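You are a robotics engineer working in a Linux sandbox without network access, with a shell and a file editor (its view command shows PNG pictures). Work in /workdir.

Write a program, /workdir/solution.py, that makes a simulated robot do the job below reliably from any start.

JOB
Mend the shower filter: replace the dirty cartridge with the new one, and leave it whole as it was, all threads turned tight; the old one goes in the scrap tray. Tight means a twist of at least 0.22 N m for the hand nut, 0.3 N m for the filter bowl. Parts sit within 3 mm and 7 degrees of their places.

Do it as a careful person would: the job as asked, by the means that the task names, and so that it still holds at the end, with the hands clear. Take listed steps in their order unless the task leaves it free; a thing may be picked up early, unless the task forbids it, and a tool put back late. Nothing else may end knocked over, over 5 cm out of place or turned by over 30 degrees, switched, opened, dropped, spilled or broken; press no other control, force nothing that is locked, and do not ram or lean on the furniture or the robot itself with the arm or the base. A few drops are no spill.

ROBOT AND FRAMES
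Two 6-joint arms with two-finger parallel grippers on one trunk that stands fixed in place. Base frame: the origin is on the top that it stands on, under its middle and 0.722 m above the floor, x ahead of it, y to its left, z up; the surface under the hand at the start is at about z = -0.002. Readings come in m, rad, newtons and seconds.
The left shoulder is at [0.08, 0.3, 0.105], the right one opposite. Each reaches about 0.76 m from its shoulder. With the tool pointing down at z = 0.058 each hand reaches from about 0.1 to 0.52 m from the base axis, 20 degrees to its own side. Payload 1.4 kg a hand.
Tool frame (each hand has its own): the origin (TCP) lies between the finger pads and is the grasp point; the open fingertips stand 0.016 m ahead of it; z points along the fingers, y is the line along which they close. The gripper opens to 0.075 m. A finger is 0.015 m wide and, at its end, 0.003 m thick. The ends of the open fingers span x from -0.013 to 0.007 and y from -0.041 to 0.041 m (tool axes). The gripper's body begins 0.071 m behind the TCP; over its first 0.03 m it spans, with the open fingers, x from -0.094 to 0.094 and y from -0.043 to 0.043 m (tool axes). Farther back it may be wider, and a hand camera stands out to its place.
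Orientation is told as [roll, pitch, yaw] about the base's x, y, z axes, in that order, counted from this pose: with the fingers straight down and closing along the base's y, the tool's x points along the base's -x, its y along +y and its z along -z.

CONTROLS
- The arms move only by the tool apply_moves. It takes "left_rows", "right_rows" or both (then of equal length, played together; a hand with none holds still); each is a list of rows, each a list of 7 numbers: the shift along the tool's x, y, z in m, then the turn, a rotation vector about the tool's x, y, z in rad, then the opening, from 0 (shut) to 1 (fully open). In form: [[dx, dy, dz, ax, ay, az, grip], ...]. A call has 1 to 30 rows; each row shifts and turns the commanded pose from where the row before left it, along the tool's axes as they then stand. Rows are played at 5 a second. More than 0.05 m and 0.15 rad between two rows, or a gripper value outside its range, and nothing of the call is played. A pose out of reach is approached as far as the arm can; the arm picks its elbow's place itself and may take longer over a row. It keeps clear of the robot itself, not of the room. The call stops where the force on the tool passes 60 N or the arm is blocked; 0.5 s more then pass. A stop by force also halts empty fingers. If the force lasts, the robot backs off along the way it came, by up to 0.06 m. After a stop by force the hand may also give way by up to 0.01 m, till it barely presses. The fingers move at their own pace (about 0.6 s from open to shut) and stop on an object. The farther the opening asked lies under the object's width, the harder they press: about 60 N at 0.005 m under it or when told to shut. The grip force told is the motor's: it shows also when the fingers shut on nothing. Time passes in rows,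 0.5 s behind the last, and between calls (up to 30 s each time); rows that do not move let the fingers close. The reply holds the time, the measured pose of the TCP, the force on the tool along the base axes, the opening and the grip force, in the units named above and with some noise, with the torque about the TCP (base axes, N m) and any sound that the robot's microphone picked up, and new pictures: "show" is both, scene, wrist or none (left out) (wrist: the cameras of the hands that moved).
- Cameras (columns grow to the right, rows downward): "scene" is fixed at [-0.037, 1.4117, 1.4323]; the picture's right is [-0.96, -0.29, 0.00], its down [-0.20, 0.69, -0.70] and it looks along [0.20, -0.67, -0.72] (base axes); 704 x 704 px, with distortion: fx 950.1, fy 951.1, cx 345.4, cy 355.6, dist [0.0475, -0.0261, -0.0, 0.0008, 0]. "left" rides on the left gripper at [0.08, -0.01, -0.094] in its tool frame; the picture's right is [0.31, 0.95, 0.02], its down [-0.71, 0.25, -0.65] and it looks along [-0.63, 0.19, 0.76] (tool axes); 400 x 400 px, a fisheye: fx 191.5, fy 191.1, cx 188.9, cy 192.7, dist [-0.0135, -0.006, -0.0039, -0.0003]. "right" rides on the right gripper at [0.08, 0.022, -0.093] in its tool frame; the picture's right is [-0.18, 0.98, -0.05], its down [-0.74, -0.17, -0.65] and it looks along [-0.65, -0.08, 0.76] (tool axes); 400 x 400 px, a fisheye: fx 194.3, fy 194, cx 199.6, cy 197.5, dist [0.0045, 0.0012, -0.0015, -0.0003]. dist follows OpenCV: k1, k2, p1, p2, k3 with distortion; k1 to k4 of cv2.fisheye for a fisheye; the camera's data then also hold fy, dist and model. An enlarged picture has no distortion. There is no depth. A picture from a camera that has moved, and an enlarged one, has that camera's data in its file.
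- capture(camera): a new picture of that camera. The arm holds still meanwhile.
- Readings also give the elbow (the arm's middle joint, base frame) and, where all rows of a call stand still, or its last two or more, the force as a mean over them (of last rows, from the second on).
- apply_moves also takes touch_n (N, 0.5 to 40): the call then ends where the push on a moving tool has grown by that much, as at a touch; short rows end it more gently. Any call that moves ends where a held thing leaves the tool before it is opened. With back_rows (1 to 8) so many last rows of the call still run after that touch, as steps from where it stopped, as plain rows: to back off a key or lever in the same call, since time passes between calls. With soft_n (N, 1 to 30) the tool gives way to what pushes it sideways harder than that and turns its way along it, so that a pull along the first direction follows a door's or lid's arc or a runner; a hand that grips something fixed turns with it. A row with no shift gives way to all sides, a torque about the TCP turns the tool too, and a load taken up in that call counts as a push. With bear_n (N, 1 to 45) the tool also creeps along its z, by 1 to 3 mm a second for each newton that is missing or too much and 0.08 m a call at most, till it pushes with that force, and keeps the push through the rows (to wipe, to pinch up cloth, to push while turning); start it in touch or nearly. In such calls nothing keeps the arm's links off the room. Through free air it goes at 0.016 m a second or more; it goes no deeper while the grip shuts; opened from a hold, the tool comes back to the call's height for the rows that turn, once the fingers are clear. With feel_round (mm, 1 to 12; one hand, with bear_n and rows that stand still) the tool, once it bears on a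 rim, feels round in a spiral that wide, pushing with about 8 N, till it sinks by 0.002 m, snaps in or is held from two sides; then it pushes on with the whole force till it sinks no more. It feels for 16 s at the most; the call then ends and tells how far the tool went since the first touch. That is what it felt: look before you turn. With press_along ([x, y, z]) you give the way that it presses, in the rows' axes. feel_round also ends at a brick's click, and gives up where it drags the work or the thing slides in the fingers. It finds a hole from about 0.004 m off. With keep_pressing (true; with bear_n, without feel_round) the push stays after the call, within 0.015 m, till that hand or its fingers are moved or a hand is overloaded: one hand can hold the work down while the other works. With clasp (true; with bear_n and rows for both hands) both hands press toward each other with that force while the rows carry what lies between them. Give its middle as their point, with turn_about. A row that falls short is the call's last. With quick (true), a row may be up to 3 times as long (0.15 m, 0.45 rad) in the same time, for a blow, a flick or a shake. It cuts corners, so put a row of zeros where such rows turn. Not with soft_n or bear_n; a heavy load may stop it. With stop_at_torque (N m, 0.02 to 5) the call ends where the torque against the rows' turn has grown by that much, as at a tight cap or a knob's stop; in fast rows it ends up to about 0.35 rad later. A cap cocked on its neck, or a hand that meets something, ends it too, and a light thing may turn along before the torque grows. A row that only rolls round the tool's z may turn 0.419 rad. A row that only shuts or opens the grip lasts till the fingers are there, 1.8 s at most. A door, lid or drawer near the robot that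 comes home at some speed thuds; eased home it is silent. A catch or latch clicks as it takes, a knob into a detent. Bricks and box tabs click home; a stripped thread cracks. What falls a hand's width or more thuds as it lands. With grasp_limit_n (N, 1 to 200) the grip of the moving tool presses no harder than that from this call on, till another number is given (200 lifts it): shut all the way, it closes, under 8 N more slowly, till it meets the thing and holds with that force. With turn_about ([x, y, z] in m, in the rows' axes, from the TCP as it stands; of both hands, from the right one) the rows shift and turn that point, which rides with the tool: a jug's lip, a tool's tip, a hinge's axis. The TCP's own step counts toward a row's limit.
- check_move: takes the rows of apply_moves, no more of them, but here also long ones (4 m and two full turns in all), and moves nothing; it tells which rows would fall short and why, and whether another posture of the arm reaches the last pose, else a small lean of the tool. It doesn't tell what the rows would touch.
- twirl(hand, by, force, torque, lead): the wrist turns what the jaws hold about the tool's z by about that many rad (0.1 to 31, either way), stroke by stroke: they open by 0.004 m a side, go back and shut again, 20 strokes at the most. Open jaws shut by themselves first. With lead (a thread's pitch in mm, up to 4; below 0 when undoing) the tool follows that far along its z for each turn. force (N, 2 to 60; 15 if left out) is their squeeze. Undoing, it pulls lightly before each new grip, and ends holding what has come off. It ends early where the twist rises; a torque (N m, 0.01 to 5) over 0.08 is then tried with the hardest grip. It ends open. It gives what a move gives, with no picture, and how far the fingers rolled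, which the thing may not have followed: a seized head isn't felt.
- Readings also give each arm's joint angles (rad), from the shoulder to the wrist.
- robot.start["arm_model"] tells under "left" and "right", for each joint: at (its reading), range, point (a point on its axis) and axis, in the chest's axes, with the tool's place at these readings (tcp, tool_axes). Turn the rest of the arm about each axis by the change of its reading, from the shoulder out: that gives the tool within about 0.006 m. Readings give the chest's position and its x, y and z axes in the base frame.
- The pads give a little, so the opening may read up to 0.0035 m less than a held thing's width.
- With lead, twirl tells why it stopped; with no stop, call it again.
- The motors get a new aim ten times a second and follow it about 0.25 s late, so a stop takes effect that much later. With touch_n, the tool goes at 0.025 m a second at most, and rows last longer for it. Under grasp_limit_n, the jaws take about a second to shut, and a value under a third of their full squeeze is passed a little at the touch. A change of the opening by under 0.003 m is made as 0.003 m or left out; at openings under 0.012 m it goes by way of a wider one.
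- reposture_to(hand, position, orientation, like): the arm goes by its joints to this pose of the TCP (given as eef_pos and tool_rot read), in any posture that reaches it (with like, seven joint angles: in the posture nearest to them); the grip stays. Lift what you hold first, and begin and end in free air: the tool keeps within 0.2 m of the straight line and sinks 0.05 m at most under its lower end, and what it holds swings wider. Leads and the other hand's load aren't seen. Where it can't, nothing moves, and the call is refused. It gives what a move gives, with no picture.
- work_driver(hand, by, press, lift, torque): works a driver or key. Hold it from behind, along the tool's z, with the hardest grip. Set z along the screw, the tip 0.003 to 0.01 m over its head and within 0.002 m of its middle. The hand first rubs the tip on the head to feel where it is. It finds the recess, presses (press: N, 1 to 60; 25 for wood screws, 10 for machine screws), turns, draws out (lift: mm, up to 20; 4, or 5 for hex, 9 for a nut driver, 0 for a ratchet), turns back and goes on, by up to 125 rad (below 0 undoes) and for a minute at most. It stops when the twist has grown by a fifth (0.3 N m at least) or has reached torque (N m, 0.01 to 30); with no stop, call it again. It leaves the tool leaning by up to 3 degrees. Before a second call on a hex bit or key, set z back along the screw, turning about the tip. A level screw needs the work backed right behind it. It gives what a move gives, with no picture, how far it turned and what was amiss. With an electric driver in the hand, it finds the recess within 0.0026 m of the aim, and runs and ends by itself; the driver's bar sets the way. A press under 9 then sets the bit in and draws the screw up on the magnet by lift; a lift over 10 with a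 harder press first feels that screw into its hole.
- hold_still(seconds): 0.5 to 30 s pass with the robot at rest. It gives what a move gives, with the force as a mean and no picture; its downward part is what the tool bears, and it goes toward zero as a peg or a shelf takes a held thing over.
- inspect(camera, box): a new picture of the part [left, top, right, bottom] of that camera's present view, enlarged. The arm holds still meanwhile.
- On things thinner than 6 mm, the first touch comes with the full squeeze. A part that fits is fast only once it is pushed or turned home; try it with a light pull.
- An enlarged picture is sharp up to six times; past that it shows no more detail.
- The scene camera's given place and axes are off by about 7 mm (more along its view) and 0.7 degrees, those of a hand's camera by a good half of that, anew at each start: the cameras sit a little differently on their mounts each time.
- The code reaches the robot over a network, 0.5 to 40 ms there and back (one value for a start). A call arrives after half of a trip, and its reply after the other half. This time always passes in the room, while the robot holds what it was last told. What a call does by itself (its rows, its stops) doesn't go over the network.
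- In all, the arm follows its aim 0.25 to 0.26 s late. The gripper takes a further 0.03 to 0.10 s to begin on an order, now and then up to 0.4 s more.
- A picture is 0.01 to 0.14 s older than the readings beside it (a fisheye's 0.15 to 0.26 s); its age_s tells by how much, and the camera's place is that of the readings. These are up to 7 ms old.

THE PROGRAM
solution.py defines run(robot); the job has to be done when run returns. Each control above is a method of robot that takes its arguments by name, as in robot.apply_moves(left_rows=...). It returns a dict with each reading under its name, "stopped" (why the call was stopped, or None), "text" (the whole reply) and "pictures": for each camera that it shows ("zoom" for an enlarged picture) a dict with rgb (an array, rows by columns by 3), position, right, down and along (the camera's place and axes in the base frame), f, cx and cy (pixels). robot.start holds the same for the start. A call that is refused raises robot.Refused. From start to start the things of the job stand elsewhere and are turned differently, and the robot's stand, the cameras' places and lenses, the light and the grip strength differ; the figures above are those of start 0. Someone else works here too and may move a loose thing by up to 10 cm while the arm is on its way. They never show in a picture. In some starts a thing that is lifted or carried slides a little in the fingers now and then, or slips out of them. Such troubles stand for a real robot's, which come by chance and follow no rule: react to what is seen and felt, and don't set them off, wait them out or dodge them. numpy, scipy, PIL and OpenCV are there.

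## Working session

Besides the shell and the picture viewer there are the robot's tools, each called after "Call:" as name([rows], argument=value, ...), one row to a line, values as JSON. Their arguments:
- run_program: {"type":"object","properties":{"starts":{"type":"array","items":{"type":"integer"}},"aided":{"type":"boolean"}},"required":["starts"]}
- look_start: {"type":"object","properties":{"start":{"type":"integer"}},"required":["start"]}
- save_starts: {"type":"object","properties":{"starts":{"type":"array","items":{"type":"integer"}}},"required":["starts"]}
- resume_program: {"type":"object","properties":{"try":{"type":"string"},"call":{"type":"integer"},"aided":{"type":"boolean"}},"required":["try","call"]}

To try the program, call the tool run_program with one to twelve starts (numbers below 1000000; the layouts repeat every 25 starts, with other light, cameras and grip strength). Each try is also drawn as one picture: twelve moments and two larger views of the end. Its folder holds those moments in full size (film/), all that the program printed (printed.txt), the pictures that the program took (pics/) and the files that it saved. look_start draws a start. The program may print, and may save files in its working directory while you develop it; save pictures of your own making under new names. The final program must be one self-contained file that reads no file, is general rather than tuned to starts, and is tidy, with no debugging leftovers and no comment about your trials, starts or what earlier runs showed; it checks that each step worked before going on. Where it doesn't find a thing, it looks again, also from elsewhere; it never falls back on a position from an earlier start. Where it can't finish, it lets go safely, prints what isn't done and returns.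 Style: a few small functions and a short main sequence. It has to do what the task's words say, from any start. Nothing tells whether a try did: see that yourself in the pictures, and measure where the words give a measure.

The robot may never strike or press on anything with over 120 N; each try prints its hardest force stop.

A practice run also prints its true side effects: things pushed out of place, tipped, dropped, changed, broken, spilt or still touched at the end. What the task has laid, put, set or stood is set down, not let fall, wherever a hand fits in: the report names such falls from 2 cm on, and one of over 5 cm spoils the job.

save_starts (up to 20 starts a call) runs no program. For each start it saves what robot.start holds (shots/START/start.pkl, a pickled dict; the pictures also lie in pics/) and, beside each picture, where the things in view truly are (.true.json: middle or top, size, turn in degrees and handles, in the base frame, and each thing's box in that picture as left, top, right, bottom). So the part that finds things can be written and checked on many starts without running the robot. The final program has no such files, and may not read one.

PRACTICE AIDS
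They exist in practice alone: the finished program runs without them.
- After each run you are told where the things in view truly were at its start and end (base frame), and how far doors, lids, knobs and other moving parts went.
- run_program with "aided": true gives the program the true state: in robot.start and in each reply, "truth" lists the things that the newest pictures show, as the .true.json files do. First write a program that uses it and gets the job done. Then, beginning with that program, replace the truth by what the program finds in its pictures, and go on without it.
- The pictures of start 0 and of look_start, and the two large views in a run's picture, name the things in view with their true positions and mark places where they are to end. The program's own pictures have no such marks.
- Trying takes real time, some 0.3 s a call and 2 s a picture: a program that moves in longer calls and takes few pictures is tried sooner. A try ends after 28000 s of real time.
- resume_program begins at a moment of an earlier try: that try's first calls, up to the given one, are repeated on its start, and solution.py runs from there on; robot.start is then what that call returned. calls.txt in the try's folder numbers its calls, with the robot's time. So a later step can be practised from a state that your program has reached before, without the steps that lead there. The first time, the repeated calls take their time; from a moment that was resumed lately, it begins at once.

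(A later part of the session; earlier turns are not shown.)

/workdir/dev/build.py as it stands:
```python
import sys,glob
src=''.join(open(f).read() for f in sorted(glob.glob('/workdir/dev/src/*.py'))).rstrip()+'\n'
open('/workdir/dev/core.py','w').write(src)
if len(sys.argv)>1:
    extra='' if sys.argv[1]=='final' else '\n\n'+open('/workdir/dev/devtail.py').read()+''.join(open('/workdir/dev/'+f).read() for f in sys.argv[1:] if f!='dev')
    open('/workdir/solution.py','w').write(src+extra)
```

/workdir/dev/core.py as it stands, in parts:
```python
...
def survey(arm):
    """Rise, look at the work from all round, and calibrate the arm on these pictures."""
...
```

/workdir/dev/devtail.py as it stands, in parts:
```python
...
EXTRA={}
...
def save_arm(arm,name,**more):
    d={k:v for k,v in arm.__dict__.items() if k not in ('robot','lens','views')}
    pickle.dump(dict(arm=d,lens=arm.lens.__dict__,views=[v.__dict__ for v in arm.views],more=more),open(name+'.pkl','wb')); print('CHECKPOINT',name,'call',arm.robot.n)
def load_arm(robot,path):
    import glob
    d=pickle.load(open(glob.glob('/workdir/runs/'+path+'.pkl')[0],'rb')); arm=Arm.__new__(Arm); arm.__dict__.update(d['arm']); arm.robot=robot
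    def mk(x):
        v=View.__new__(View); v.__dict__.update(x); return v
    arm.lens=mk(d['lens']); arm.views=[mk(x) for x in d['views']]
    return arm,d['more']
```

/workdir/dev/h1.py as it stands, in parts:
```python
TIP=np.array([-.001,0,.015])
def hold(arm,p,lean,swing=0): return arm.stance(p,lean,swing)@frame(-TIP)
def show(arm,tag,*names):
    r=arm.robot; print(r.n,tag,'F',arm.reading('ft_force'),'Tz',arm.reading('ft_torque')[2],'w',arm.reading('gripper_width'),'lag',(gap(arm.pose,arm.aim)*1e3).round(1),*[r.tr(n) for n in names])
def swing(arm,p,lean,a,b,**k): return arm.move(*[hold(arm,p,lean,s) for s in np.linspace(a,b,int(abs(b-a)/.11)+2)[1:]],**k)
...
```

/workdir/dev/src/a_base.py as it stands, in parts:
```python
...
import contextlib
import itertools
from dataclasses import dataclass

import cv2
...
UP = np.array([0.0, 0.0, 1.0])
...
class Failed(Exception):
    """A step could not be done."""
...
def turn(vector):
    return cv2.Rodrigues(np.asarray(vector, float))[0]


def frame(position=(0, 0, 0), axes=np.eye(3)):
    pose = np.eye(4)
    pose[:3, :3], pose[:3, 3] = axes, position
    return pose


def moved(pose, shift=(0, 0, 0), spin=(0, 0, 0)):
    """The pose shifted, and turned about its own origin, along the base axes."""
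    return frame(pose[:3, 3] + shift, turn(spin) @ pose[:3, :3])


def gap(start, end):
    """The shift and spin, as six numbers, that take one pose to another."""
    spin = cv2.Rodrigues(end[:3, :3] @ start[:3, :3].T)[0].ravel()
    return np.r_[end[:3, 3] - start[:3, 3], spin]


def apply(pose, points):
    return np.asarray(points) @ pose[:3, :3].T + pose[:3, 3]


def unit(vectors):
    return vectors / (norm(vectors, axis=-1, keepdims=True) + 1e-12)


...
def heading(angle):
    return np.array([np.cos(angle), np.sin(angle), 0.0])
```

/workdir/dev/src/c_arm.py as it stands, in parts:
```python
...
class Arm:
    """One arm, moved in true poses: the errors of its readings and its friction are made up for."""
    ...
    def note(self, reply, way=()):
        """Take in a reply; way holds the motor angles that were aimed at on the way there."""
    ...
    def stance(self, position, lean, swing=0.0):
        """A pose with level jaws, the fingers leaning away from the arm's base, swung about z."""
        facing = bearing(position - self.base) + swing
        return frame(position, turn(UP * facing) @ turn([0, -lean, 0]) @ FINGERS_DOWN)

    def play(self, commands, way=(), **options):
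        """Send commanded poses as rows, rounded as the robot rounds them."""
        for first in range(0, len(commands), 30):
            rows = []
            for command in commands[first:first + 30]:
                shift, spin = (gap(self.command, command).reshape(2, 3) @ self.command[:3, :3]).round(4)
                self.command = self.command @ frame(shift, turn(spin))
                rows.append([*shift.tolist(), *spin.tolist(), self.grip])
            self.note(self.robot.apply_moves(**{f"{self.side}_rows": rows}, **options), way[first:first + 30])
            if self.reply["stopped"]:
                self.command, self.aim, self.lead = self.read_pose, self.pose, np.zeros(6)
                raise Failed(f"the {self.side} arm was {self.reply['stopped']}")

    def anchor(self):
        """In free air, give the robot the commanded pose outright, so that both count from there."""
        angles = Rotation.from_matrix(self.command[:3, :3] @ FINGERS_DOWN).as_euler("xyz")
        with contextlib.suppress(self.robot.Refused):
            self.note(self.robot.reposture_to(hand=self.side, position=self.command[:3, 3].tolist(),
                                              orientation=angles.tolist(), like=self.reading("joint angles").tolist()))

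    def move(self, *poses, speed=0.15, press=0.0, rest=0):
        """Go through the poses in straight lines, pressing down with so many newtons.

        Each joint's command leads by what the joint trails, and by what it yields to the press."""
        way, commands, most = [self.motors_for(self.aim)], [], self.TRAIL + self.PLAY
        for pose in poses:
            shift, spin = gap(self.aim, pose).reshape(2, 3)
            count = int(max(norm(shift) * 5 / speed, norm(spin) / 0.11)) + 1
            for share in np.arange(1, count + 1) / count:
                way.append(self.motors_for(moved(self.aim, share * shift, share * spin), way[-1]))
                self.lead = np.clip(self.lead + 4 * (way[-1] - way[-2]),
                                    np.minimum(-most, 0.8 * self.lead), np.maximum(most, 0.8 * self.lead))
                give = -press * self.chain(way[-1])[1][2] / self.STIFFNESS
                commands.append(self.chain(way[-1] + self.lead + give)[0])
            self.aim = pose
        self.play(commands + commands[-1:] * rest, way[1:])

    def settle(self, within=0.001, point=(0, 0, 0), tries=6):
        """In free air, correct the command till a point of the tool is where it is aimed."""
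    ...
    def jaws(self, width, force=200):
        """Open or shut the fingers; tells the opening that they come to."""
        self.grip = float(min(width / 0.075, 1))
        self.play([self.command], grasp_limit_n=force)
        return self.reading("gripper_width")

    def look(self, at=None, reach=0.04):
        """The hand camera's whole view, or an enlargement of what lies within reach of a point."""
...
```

View /workdir/dev/m1.png

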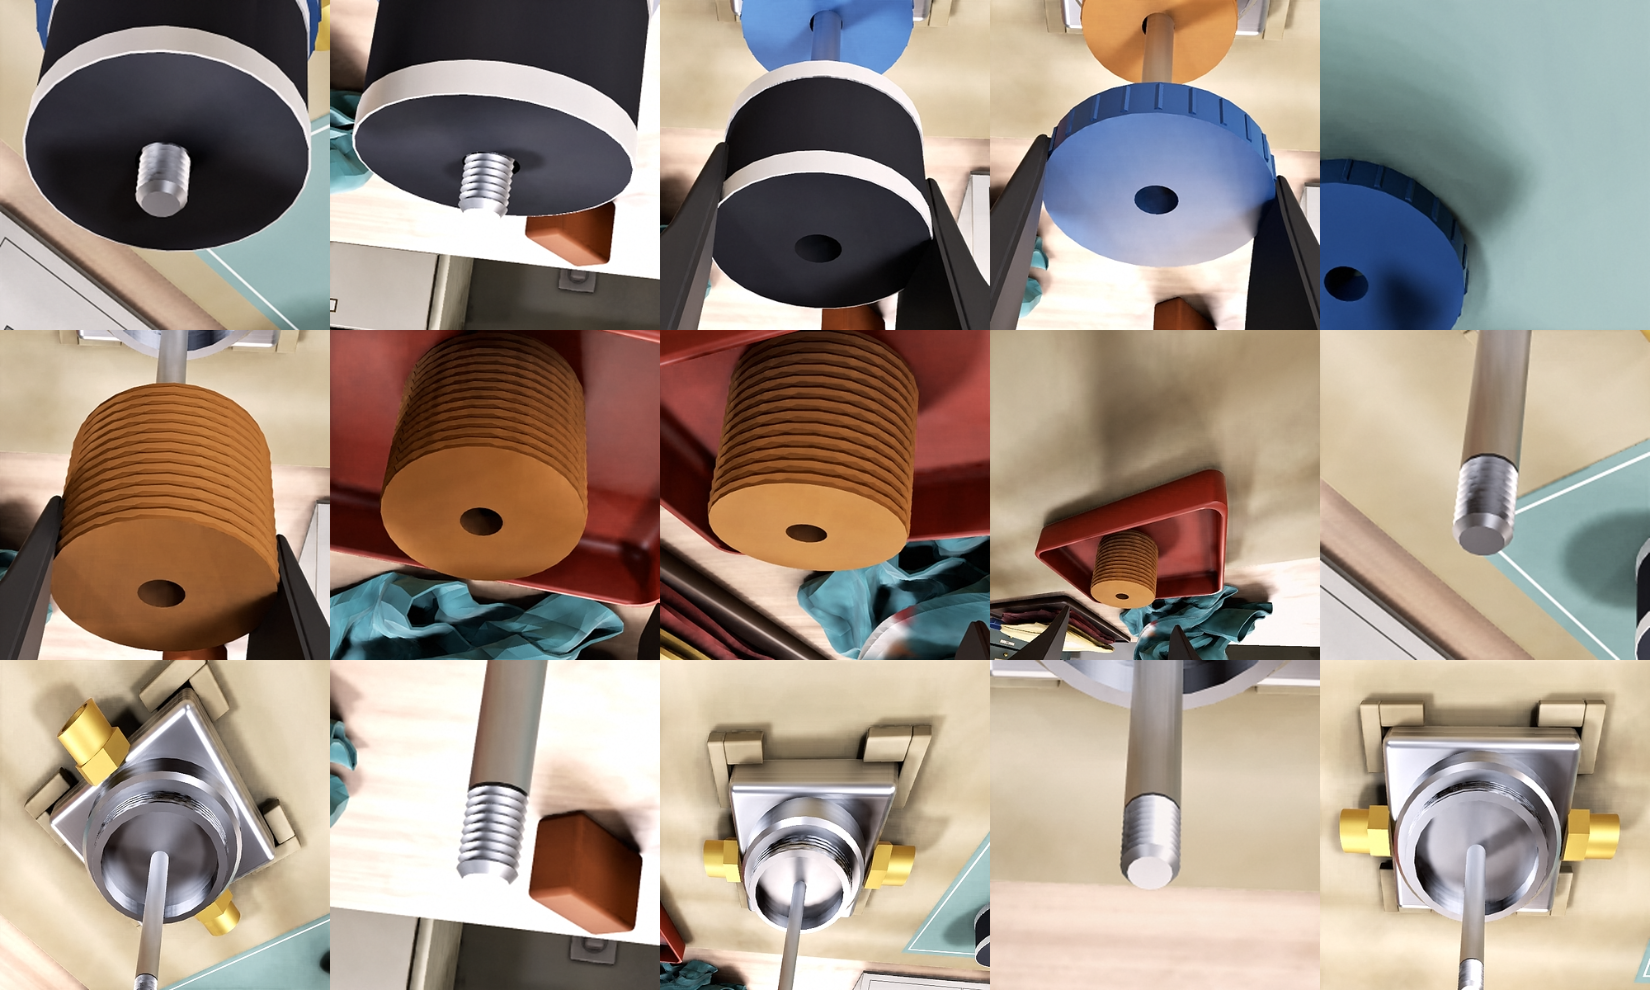

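```bash
cd /workdir/dev; python3 - <<'EOF'
p='/workdir/dev/src/c_arm.py'; s=open(p).read()
a=s.index("    def play("); b=s.index("    def anchor(")
s=s[:a]+'''    def play(self, commands, way=(), **options):
        """Send commanded poses as rows, rounded as the robot rounds them; tells if a torque ended it."""
        for first in range(0, len(commands), 30):
            rows, sent = [], [self.command]
            for command in commands[first:first + 30]:
                shift, spin = (gap(sent[-1], command).reshape(2, 3) @ sent[-1][:3, :3]).round(4)
                sent.append(sent[-1] @ frame(shift, turn(spin)))
                rows.append([*shift.tolist(), *spin.tolist(), self.grip])
            reply = self.robot.apply_moves(**{f"{self.side}_rows": rows}, **options)
            row = re.search(r"row (\\d+)", reply["stopped"] or "")
            done = min(int(row[1]), len(rows)) if row else len(rows)
            self.note(reply, way[first:first + done])
            self.command = sent[done]
            if reply["stopped"]:
                line = unit(gap(sent[done - 1], sent[done]).reshape(2, 3))
                behind = gap(self.command, self.read_pose).reshape(2, 3)
                self.command = moved(self.command, *(line * (line * behind).sum(axis=1)[:, None]))
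                self.aim, self.lead = self.pose, np.zeros(6)
                return True
        return False

'''+s[b:]
s=s.replace("press=0.0, rest=0):","press=0.0, rest=0, **options):").replace("        self.play(commands + commands[-1:] * rest, way[1:])","        return self.play(commands + commands[-1:] * rest, way[1:], **options)")
open(p,'w').write(s)
p='/workdir/dev/src/a_base.py'; s=open(p).read()
s=s.replace("import itertools\n","import itertools\nimport re\n")
open(p,'w').write(s)
EOF
cat >> h1.py <<'EOF'
def screw(arm,p,L,N,w,pitch,n,force,stop,steps=30):
    a=0
    for k in range(n):
        st=swing(arm,p,L,a,-1.1,press=3,stop_at_torque=stop); show(arm,'turned',*N)
        if st: break
        arm.move(hold(arm,p,L,-1.09)); p=p-UP*pitch*(a+1.1)/6.28; arm.jaws(w); swing(arm,p,L,-1.09,1.1); a=1.1; arm.settle(.0015,TIP,2); arm.jaws(0,force)
    print(arm.reply['text'][:300])
    arm.jaws(w); a=gap(hold(arm,p,L,0),arm.pose)[5]; swing(arm,p,L,a,.5); arm.settle(.001,TIP,4); save_arm(arm,'seated',p=p); arm.jaws(0,200); arm.move(arm.aim,press=4); a=.5
    for k in range(steps):
        a-=.025; arm.move(hold(arm,p,L,a),press=4); show(arm,f'{a:.3f}',*N)
        if gap(arm.pose,arm.aim)[5]<-.13: break
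EOF
cat > e7.py <<'EOF'
@dev
def run(robot):
    arm,m=load_arm(robot,'012*/cpB'); s=1.05; axis=np.array([.3458,.2122,0]); seat=.121-.087*s; L=.15
    swing(arm,m['p']+UP*.02,L,1.09,0); p=axis+UP*(seat+.083*s+.0045); N=('hand nut','filter head')
    for i in range(5):
        arm.move(hold(arm,p+UP*.005,L),speed=.03); arm.settle(.0008,TIP,3); arm.move(hold(arm,p,L),speed=.02); arm.move(arm.aim,press=3); show(arm,'hop',*N)
        if apply(arm.pose,TIP)[2]<p[2]+.001: break
    arm.jaws(0,12); screw(arm,p,L,N,.045,.0013,18,12,.12)
EOF
python3 build.py h1.py e7.py
```

```text
(no output)
```

Call:
resume_program(try="012_start12", call=312, aided=true)

```text
start 12: the program ran to its end; ended at 728 s after 149 calls; force stops 0; side effects: filter nut is still touched; picture: runs/014_start12/film.png
truly, at the start (base frame, m): new cartridge middle [0.304, -0.242, 0.024], turned 19.0 degrees; spacer disc middle [0.338, 0.207, 0.081], turned -97.0 degrees; carbon block middle [0.338, 0.207, 0.101], turned -97.0 degrees; filter bowl middle [0.338, 0.207, 0.099], turned -97.0 degrees; dirty cartridge middle [0.338, 0.207, 0.057], turned -97.0 degrees; scrap tray top [0.386, 0.019, 0.009], turned 83.0 degrees; filter head middle [0.338, 0.207, 0.065], turned -97.0 degrees; folded yellow t-shirt middle [0.563, -0.258, 0.029], turned 84.0 degrees; folded red t-shirt middle [0.553, -0.25, 0.008], turned 82.0 degrees; linen tray middle [0.557, -0.255, -0.001], turned 83.0 degrees; service board middle [0.328, 0.128, 0.002], turned -97.0 degrees; blue dish middle [0.517, -0.436, 0.002], turned 91.0 degrees; filter leaflet middle [0.619, 0.464, 0.126], turned -97.0 degrees; cedar block middle [0.639, 0.194, 0.011], turned -59.0 degrees; scrap tray middle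 [0.386, 0.019, 0.017], turned 83.0 degrees; teal t-shirt middle [0.567, 0.003, 0.025], its own corners (two of the hem, then the upper outer ends) [[0.645, 0.003, -0.005], [0.584, -0.007, -0.006], [0.555, 0.096, -0.006], [0.623, -0.074, -0.006]], the middle of its top edge [0.493, 0.048, -0.001], 20% lying open
truly, at the end (base frame, m): new cartridge middle [0.304, -0.242, 0.024], turned 19.0 degrees; spacer disc middle [0.338, 0.208, 0.081], turned -100.0 degrees; carbon block middle [0.338, 0.207, 0.101], turned -106.0 degrees; hand nut middle [0.338, 0.208, 0.123], turned 15.0 degrees; filter bowl middle [0.397, 0.448, 0.065], turned -1.0 degrees; dirty cartridge middle [0.338, 0.208, 0.058], turned -99.0 degrees; scrap tray top [0.386, 0.019, 0.009], turned 83.0 degrees; filter head middle [0.338, 0.207, 0.066], turned -98.0 degrees; service board middle [0.328, 0.128, 0.002], turned -97.0 degrees; folded yellow t-shirt middle [0.563, -0.258, 0.029], turned 84.0 degrees; folded red t-shirt middle [0.553, -0.25, 0.008], turned 82.0 degrees; linen tray middle [0.557, -0.255, -0.001], turned 83.0 degrees; blue dish middle [0.517, -0.436, 0.002], turned 91.0 degrees; scrap tray middle [0.386, 0.019, 0.017], turned 83.0 degrees; teal t-shirt middle [0.567, 0.003, 0.025], its own corners (two of the hem, then the upper outer ends) [[0.645, 0.003, -0.005], [0.584, -0.007, -0.006], [0.555, 0.096, -0.006], [0.623, -0.074, -0.006]], the middle of its top edge [0.493, 0.048, -0.001], 20% lying open; cedar block middle [0.639, 0.194, 0.011], turned -59.0 degrees
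```

```bash
cd /workdir; cat $(ls -d runs/* | tail -1)/out.txt | cut -c1-300
```

```text
7 hop F [2.1 0.7 6.8] Tz -0.03 w 0.0248 lag [-0.3 -0.1 -3.1  0.4  2.1  0.7] ([0.339, 0.208, 0.132], -40.0, 3) ([0.337, 0.208, 0.065], -97.0, 0)
11 hop F [ 1.8 -1.   6.5] Tz 0.02 w 0.0248 lag [-0.2  0.  -3.2  1.   2.  -3.4] ([0.339, 0.208, 0.132], -40.0, 3) ([0.337, 0.208, 0.065], -97.0, 0)
17 hop F [-0.7 -0.4  7.1] Tz 0.03 w 0.0248 lag [-0.7 -0.1 -2.9  0.7  4.1 -0.6] ([0.339, 0.208, 0.132], -40.0, 3) ([0.337, 0.208, 0.065], -97.0, 0)
21 hop F [ 3.5 -1.   7.7] Tz 0.01 w 0.0248 lag [-1.6  0.1 -3.   3.  11.7 -0.4] ([0.34, 0.207, 0.132], -40.0, 4) ([0.337, 0.208, 0.065], -97.0, 0)
25 hop F [ 0.6 -0.1  7.3] Tz -0.01 w 0.0248 lag [-1.   0.  -3.   1.8  6.9 -1.6] ([0.34, 0.207, 0.132], -40.0, 3) ([0.337, 0.208, 0.065], -97.0, 0)
27 turned F [ 1.7 -1.4  7.1] Tz 0.01 w 0.0254 lag [ 2.7  1.3 -3.2  6.1  4.   2.3] ([0.335, 0.205, 0.132], -103.0, 2) ([0.337, 0.208, 0.065], -97.0, 0)
32 turned F [ 2.3 -0.1  2.8] Tz 0.04 w 0.0261 lag [ 0.5 -0.4  1.7 -7.6 -3.8  1.1] ([0.336, 0.214, 0.13], 131.0, 22) ([0.337, 0.208, 0.065], -97.0, 0)
37 turned F [ 2.3 -0.5  3.9] Tz 0.08 w 0.0261 lag [ 0.3  1.2  1.5 13.  -5.6 -3.7] ([0.337, 0.208, 0.129], -20.0, 0) ([0.337, 0.208, 0.065], -97.0, 0)
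42 turned F [ 2.1 -1.2  3.8] Tz 0.08 w 0.0254 lag [ 0.5  0.4  1.5  3.1 -6.6 -5. ] ([0.337, 0.208, 0.128], -147.0, 0) ([0.337, 0.208, 0.065], -97.0, 0)
49 turned F [ 0.7 -1.2  6. ] Tz 0.02 w 0.0264 lag [ 0.4  0.7  1.   5.4 -3.2 -2.4] ([0.337, 0.208, 0.128], 87.0, 0) ([0.337, 0.208, 0.065], -97.0, 0)
54 turned F [ 3.3 -1.2  5.6] Tz 0.07 w 0.0271 lag [ 0.7  0.3  1.6  0.7 -4.  -5.5] ([0.337, 0.208, 0.127], -39.0, 0) ([0.337, 0.208, 0.065], -97.0, 0)
59 turned F [1.  0.1 3.3] Tz 0.04 w 0.0271 lag [ 0.5  0.5  1.2  6.1 -5.9 -6.9] ([0.337, 0.208, 0.127], -164.0, 0) ([0.337, 0.208, 0.065], -97.0, 0)
64 turned F [ 3.  -1.2  5.5] Tz 0.07 w 0.0261 lag [ 0.4  1.4  1.8 12.3 -1.7 -5.4] ([0.337, 0.208, 0.127], 71.0, 0) ([0.337, 0.208, 0.065], -97.0, 0)
69 turned F [ 0.6 -1.   3.9] Tz 0.06 w 0.0254 lag [ 0.5  1.3  2.3  9.8 -4.2 -7.1] ([0.337, 0.208, 0.126], -56.0, 0) ([0.337, 0.208, 0.065], -97.0, 0)
74 turned F [ 0.4 -0.5  1.6] Tz 0.08 w 0.0264 lag [ 0.6  0.5  1.3  7.8 -4.7 -5.1] ([0.337, 0.208, 0.126], 177.0, 0) ([0.337, 0.208, 0.065], -97.0, 0)
79 turned F [-0.3 -0.5  1. ] Tz 0.05 w 0.0271 lag [ 0.9  0.8  1.5  8.8 -4.4 -5.1] ([0.337, 0.208, 0.125], 50.0, 0) ([0.337, 0.208, 0.065], -97.0, 0)
84 turned F [ 3.1 -0.9  5.1] Tz 0.1 w 0.0271 lag [ 0.6  0.3  0.8 13.2 -6.5 -7.5] ([0.337, 0.208, 0.125], -75.0, 0) ([0.337, 0.208, 0.065], -97.0, 0)
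89 turned F [ 3.  -0.5  4.7] Tz 0.02 w 0.0261 lag [  0.3   1.4   1.7  20.  -10.2  -7.5] ([0.337, 0.208, 0.124], 160.0, 0) ([0.337, 0.208, 0.065], -97.0, 0)
96 turned F [-0.5 -0.3  5.2] Tz 0.05 w 0.0254 lag [  0.9   0.1   1.8   8.8  -9.3 -10.2] ([0.337, 0.208, 0.124], 33.0, 0) ([0.337, 0.208, 0.065], -97.0, 0)
101 turned F [ 0.5 -1.9  3. ] Tz 0.07 w 0.0264 lag [ 0.1  1.3  2.1 21.3 -7.1 -2. ] ([0.337, 0.208, 0.123], -94.0, 0) ([0.337, 0.208, 0.065], -97.0, 0)
106 turned F [ 3.5 -1.1  3.2] Tz 0.07 w 0.0267 lag [ 0.7  1.3  2.4 17.9 -9.5 -8.7] ([0.337, 0.208, 0.123], 140.0, 0) ([0.337, 0.208, 0.065], -97.0, 0)
  STOP call 111 stopped in row 16 (left hand): the torque grew by the amount asked; the commanded pose is now the measured one
111 turned F [0.4 0.  1.2] Tz -0.05 w 0.0271 lag [0. 0. 0. 0. 0. 0.] ([0.337, 0.208, 0.123], 50.0, 0) ([0.337, 0.208, 0.065], -97.0, 0)
time: 698.4
left_eef_pos: [0.3356, 0.2095, 0.1353]
left_tool_rot: [-0.049, -0.162, -0.742]
left_ft_force: [0.4, 0.0, 1.2]
left_ft_torque: [0.04, 0.01, -0.05]
left_gripper_width: 0.0271
left_gripper_force: 13.9
left_joint angles: [0.314, 0.103, 0.0, 1.66, 1.251, 1.459, -0.424]
left_elbow: [0.1049, 0.
CHECKPOINT seated call 117
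120 0.475 F [-3.6  1.   0.2] Tz 0.19 w 0.0267 lag [ -0.2   0.9   0.5   2.3  -4.  -12.4] ([0.337, 0.208, 0.123], 50.0, 0) ([0.337, 0.208, 0.065], -97.0, 0)
121 0.450 F [-1.9 -0.4  1. ] Tz 0.14 w 0.0267 lag [ -0.2   0.8   0.4   3.7  -4.3 -15.3] ([0.337, 0.208, 0.123], 49.0, 0) ([0.337, 0.208, 0.065], -97.0, 0)
122 0.425 F [-1.2 -0.1  0.7] Tz 0.21 w 0.0267 lag [ -0.3   0.5   0.4   3.2  -3.8 -24.2] ([0.337, 0.208, 0.123], 48.0, 0) ([0.337, 0.208, 0.065], -97.0, 0)
123 0.400 F [-0.8 -0.3  1.8] Tz 0.22 w 0.0267 lag [ -0.4   0.3   0.4   2.9  -4.3 -30.8] ([0.337, 0.208, 0.123], 47.0, 0) ([0.337, 0.208, 0.065], -97.0, 0)
124 0.375 F [-1.1 -0.7  0.8] Tz 0.26 w 0.0267 lag [ -0.4   0.1   0.4   3.3  -4.9 -33.7] ([0.337, 0.208, 0.123], 45.0, 0) ([0.337, 0.208, 0.065], -97.0, 0)
125 0.350 F [-1.7 -1.1  2.8] Tz 0.23 w 0.0267 lag [ -0.4  -0.    0.2   4.9  -5.5 -32.6] ([0.337, 0.208, 0.123], 44.0, 0) ([0.337, 0.208, 0.065], -97.0, 0)
126 0.325 F [-1.4 -0.9  1.9] Tz 0.27 w 0.0267 lag [ -0.5  -0.1   0.1   6.3  -4.  -35.6] ([0.337, 0.208, 0.123], 43.0, 0) ([0.337, 0.208, 0.065], -97.0, 0)
127 0.300 F [-1.  -1.5  1.8] Tz 0.33 w 0.0267 lag [ -0.5  -0.3   0.1   5.8  -4.6 -42.9] ([0.337, 0.208, 0.123], 42.0, 0) ([0.337, 0.208, 0.065], -97.0, 0)
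128 0.275 F [-0.9 -1.1  1. ] Tz 0.35 w 0.0267 lag [ -0.5  -0.3   0.1   7.3  -3.4 -42.7] ([0.337, 0.208, 0.123], 40.0, 0) ([0.337, 0.208, 0.065], -97.0, 0)
129 0.250 F [ 0.5 -1.6  0.7] Tz 0.38 w 0.0267 lag [ -0.5  -0.3   0.1   8.9  -4.1 -46.4] ([0.337, 0.208, 0.123], 39.0, 0) ([0.337, 0.208, 0.065], -97.0, 0)
130 0.225 F [ 0.9 -2.   3.8] Tz 0.39 w 0.0267 lag [ -0.5  -0.5   0.    9.4  -4.9 -49.1] ([0.337, 0.208, 0.123], 38.0, 0) ([0.337, 0.208, 0.066], -97.0, 0)
131 0.200 F [ 0.9 -2.9  4.6] Tz 0.46 w 0.0267 lag [ -0.5  -0.4   0.1  11.   -5.7 -55.3] ([0.337, 0.208, 0.123], 37.0, 0) ([0.337, 0.208, 0.066], -97.0, 0)
132 0.175 F [ 0.5 -2.4  5.2] Tz 0.48 w 0.0267 lag [ -0.6  -0.6   0.1  10.7  -5.4 -60. ] ([0.337, 0.208, 0.123], 35.0, 0) ([0.337, 0.208, 0.066], -97.0, 0)
133 0.150 F [-1.  -0.8  2.8] Tz 0.51 w 0.0267 lag [ -0.6  -0.6   0.   12.3  -5.4 -62.7] ([0.337, 0.209, 0.123], 34.0, 0) ([0.337, 0.208, 0.066], -97.0, 0)
134 0.125 F [-2.2 -1.9  4.9] Tz 0.54 w 0.0267 lag [ -0.5  -0.7  -0.1  12.9  -5.5 -62.6] ([0.337, 0.209, 0.123], 33.0, 0) ([0.337, 0.208, 0.066], -97.0, 0)
135 0.100 F [-1.7 -1.7  2.2] Tz 0.53 w 0.0267 lag [ -0.5  -0.7  -0.2  13.5  -6.4 -68.4] ([0.337, 0.209, 0.123], 32.0, 0) ([0.337, 0.208, 0.066], -97.0, 0)
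136 0.075 F [-1.8 -1.8  2.3] Tz 0.58 w 0.0267 lag [ -0.7  -0.9  -0.2  14.2  -5.6 -68.3] ([0.337, 0.209, 0.123], 30.0, 1) ([0.337, 0.208, 0.066], -97.0, 1)
137 0.050 F [-1.4 -1.4  1.4] Tz 0.69 w 0.0267 lag [ -0.5  -0.7  -0.1  15.8  -6.7 -76. ] ([0.337, 0.209, 0.123], 29.0, 1) ([0.337, 0.208, 0.066], -97.0, 1)
138 0.025 F [-1.6 -1.7  1.6] Tz 0.63 w 0.0267 lag [ -1.1   0.   -0.1  16.1  -3.7 -76. ] ([0.338, 0.208, 0.123], 28.0, 1) ([0.338, 0.208, 0.066], -98.0, 1)
139 -0.000 F [-1.  -1.   3.1] Tz 0.66 w 0.0267 lag [ -1.1   0.1  -0.2  18.1  -3.3 -76.6] ([0.338, 0.208, 0.123], 27.0, 1) ([0.338, 0.207, 0.066], -98.0, 1)
140 -0.025 F [-1.9 -1.3  2.2] Tz 0.69 w 0.0267 lag [ -1.2   0.3  -0.   18.   -3.1 -84.6] ([0.338, 0.208, 0.123], 26.0, 1) ([0.338, 0.207, 0.066], -98.0, 0)
141 -0.050 F [-1.9 -2.   1.6] Tz 0.72 w 0.0267 lag [ -1.3   0.3  -0.2  17.6  -4.1 -84.6] ([0.338, 0.208, 0.123], 24.0, 1) ([0.338, 0.207, 0.066], -98.0, 0)
142 -0.075 F [-1.7 -0.8  1.5] Tz 0.77 w 0.0267 lag [ -1.2   0.5  -0.1  18.7  -3.4 -90.4] ([0.338, 0.208, 0.123], 23.0, 0) ([0.338, 0.207, 0.066], -98.0, 0)
143 -0.100 F [ 0.2 -1.9  2.3] Tz 0.73 w 0.0267 lag [ -1.2   0.4  -0.1  20.   -2.6 -98.2] ([0.338, 0.208, 0.123], 22.0, 0) ([0.338, 0.207, 0.066], -98.0, 0)
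144 -0.125 F [-1.3 -1.8  2.8] Tz 0.78 w 0.0267 lag [ -1.2   0.4  -0.1  20.1  -5.1 -96.1] ([0.338, 0.208, 0.123], 21.0, 0) ([0.338, 0.207, 0.066], -98.0, 0)
145 -0.150 F [-1.9 -1.9  1.9] Tz 0.84 w 0.0267 lag [  -1.2    0.5   -0.2   20.8   -3.2 -102. ] ([0.338, 0.208, 0.123], 20.0, 0) ([0.338, 0.207, 0.066], -98.0, 0)
146 -0.175 F [-0.7 -0.5  3. ] Tz 0.92 w 0.0267 lag [  -1.2    0.4   -0.1   21.7   -6.  -102.7] ([0.338, 0.208, 0.123], 18.0, 0) ([0.338, 0.207, 0.066], -98.0, 0)
147 -0.200 F [-1.2  0.   1.4] Tz 0.91 w 0.0267 lag [  -1.2    0.5   -0.1   22.1   -5.1 -108.7] ([0.338, 0.208, 0.123], 17.0, 0) ([0.338, 0.207, 0.066], -98.0, 0)
148 -0.225 F [-2.  -0.9  1.6] Tz 0.94 w 0.0267 lag [  -1.2    0.6   -0.    21.7   -6.1 -113.6] ([0.338, 0.208, 0.123], 16.0, 0) ([0.338, 0.207, 0.066], -98.0, 0)
149 -0.250 F [-1.1 -1.   1.7] Tz 0.94 w 0.0267 lag [  -1.1    0.6   -0.    23.9   -6.2 -116.2] ([0.338, 0.208, 0.123], 15.0, 0) ([0.338, 0.207, 0.066], -98.0, 0)
real time 612 cpu 2
```

```bash
cd /workdir/dev
python3 - <<'EOF'
p='/workdir/dev/src/c_arm.py'; s=open(p).read()
a=s.index("    def play("); b=s.index("    def anchor(")
s=s[:a]+'''    def play(self, commands, way=(), **options):
        """Send commanded poses as rows, rounded as the robot rounds them; tells if a torque ended it."""
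        for first in range(0, len(commands), 30):
            rows = []
            for command in commands[first:first + 30]:
                shift, spin = (gap(self.command, command).reshape(2, 3) @ self.command[:3, :3]).round(4)
                self.command = self.command @ frame(shift, turn(spin))
                rows.append([*shift.tolist(), *spin.tolist(), self.grip])
            self.note(self.robot.apply_moves(**{f"{self.side}_rows": rows}, **options), way[first:first + 30])
            stopped = self.reply["stopped"]
            if stopped:
                self.command, self.aim, self.lead = self.read_pose, self.pose, np.zeros(6)
                if "torque" in stopped:
                    return True
                raise Failed(f"the {self.side} arm was {stopped}")
        return False

'''+s[b:]
open(p,'w').write(s)
p='/workdir/dev/src/a_base.py'; s=open(p).read()
s=s.replace("import re\n","")
open(p,'w').write(s)
EOF
cat > e8.py <<'EOF'
@dev
def run(robot):
    for side in ('right','left'):
        arm=Arm(robot,side); arm.views.append(arm.look())
        m,n,sd=survey(arm); print(side,m*191,n,(arm.errors*1e3).round(1))
        arm.move(arm.stance(arm.base+heading(np.sign(arm.base[1])*.5)*.2+UP*.24,.55))
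    robot.capture(camera='scene'); EXTRA['T']=robot.T
EOF
python3 build.py e8.py
```

```text
(no output)
```

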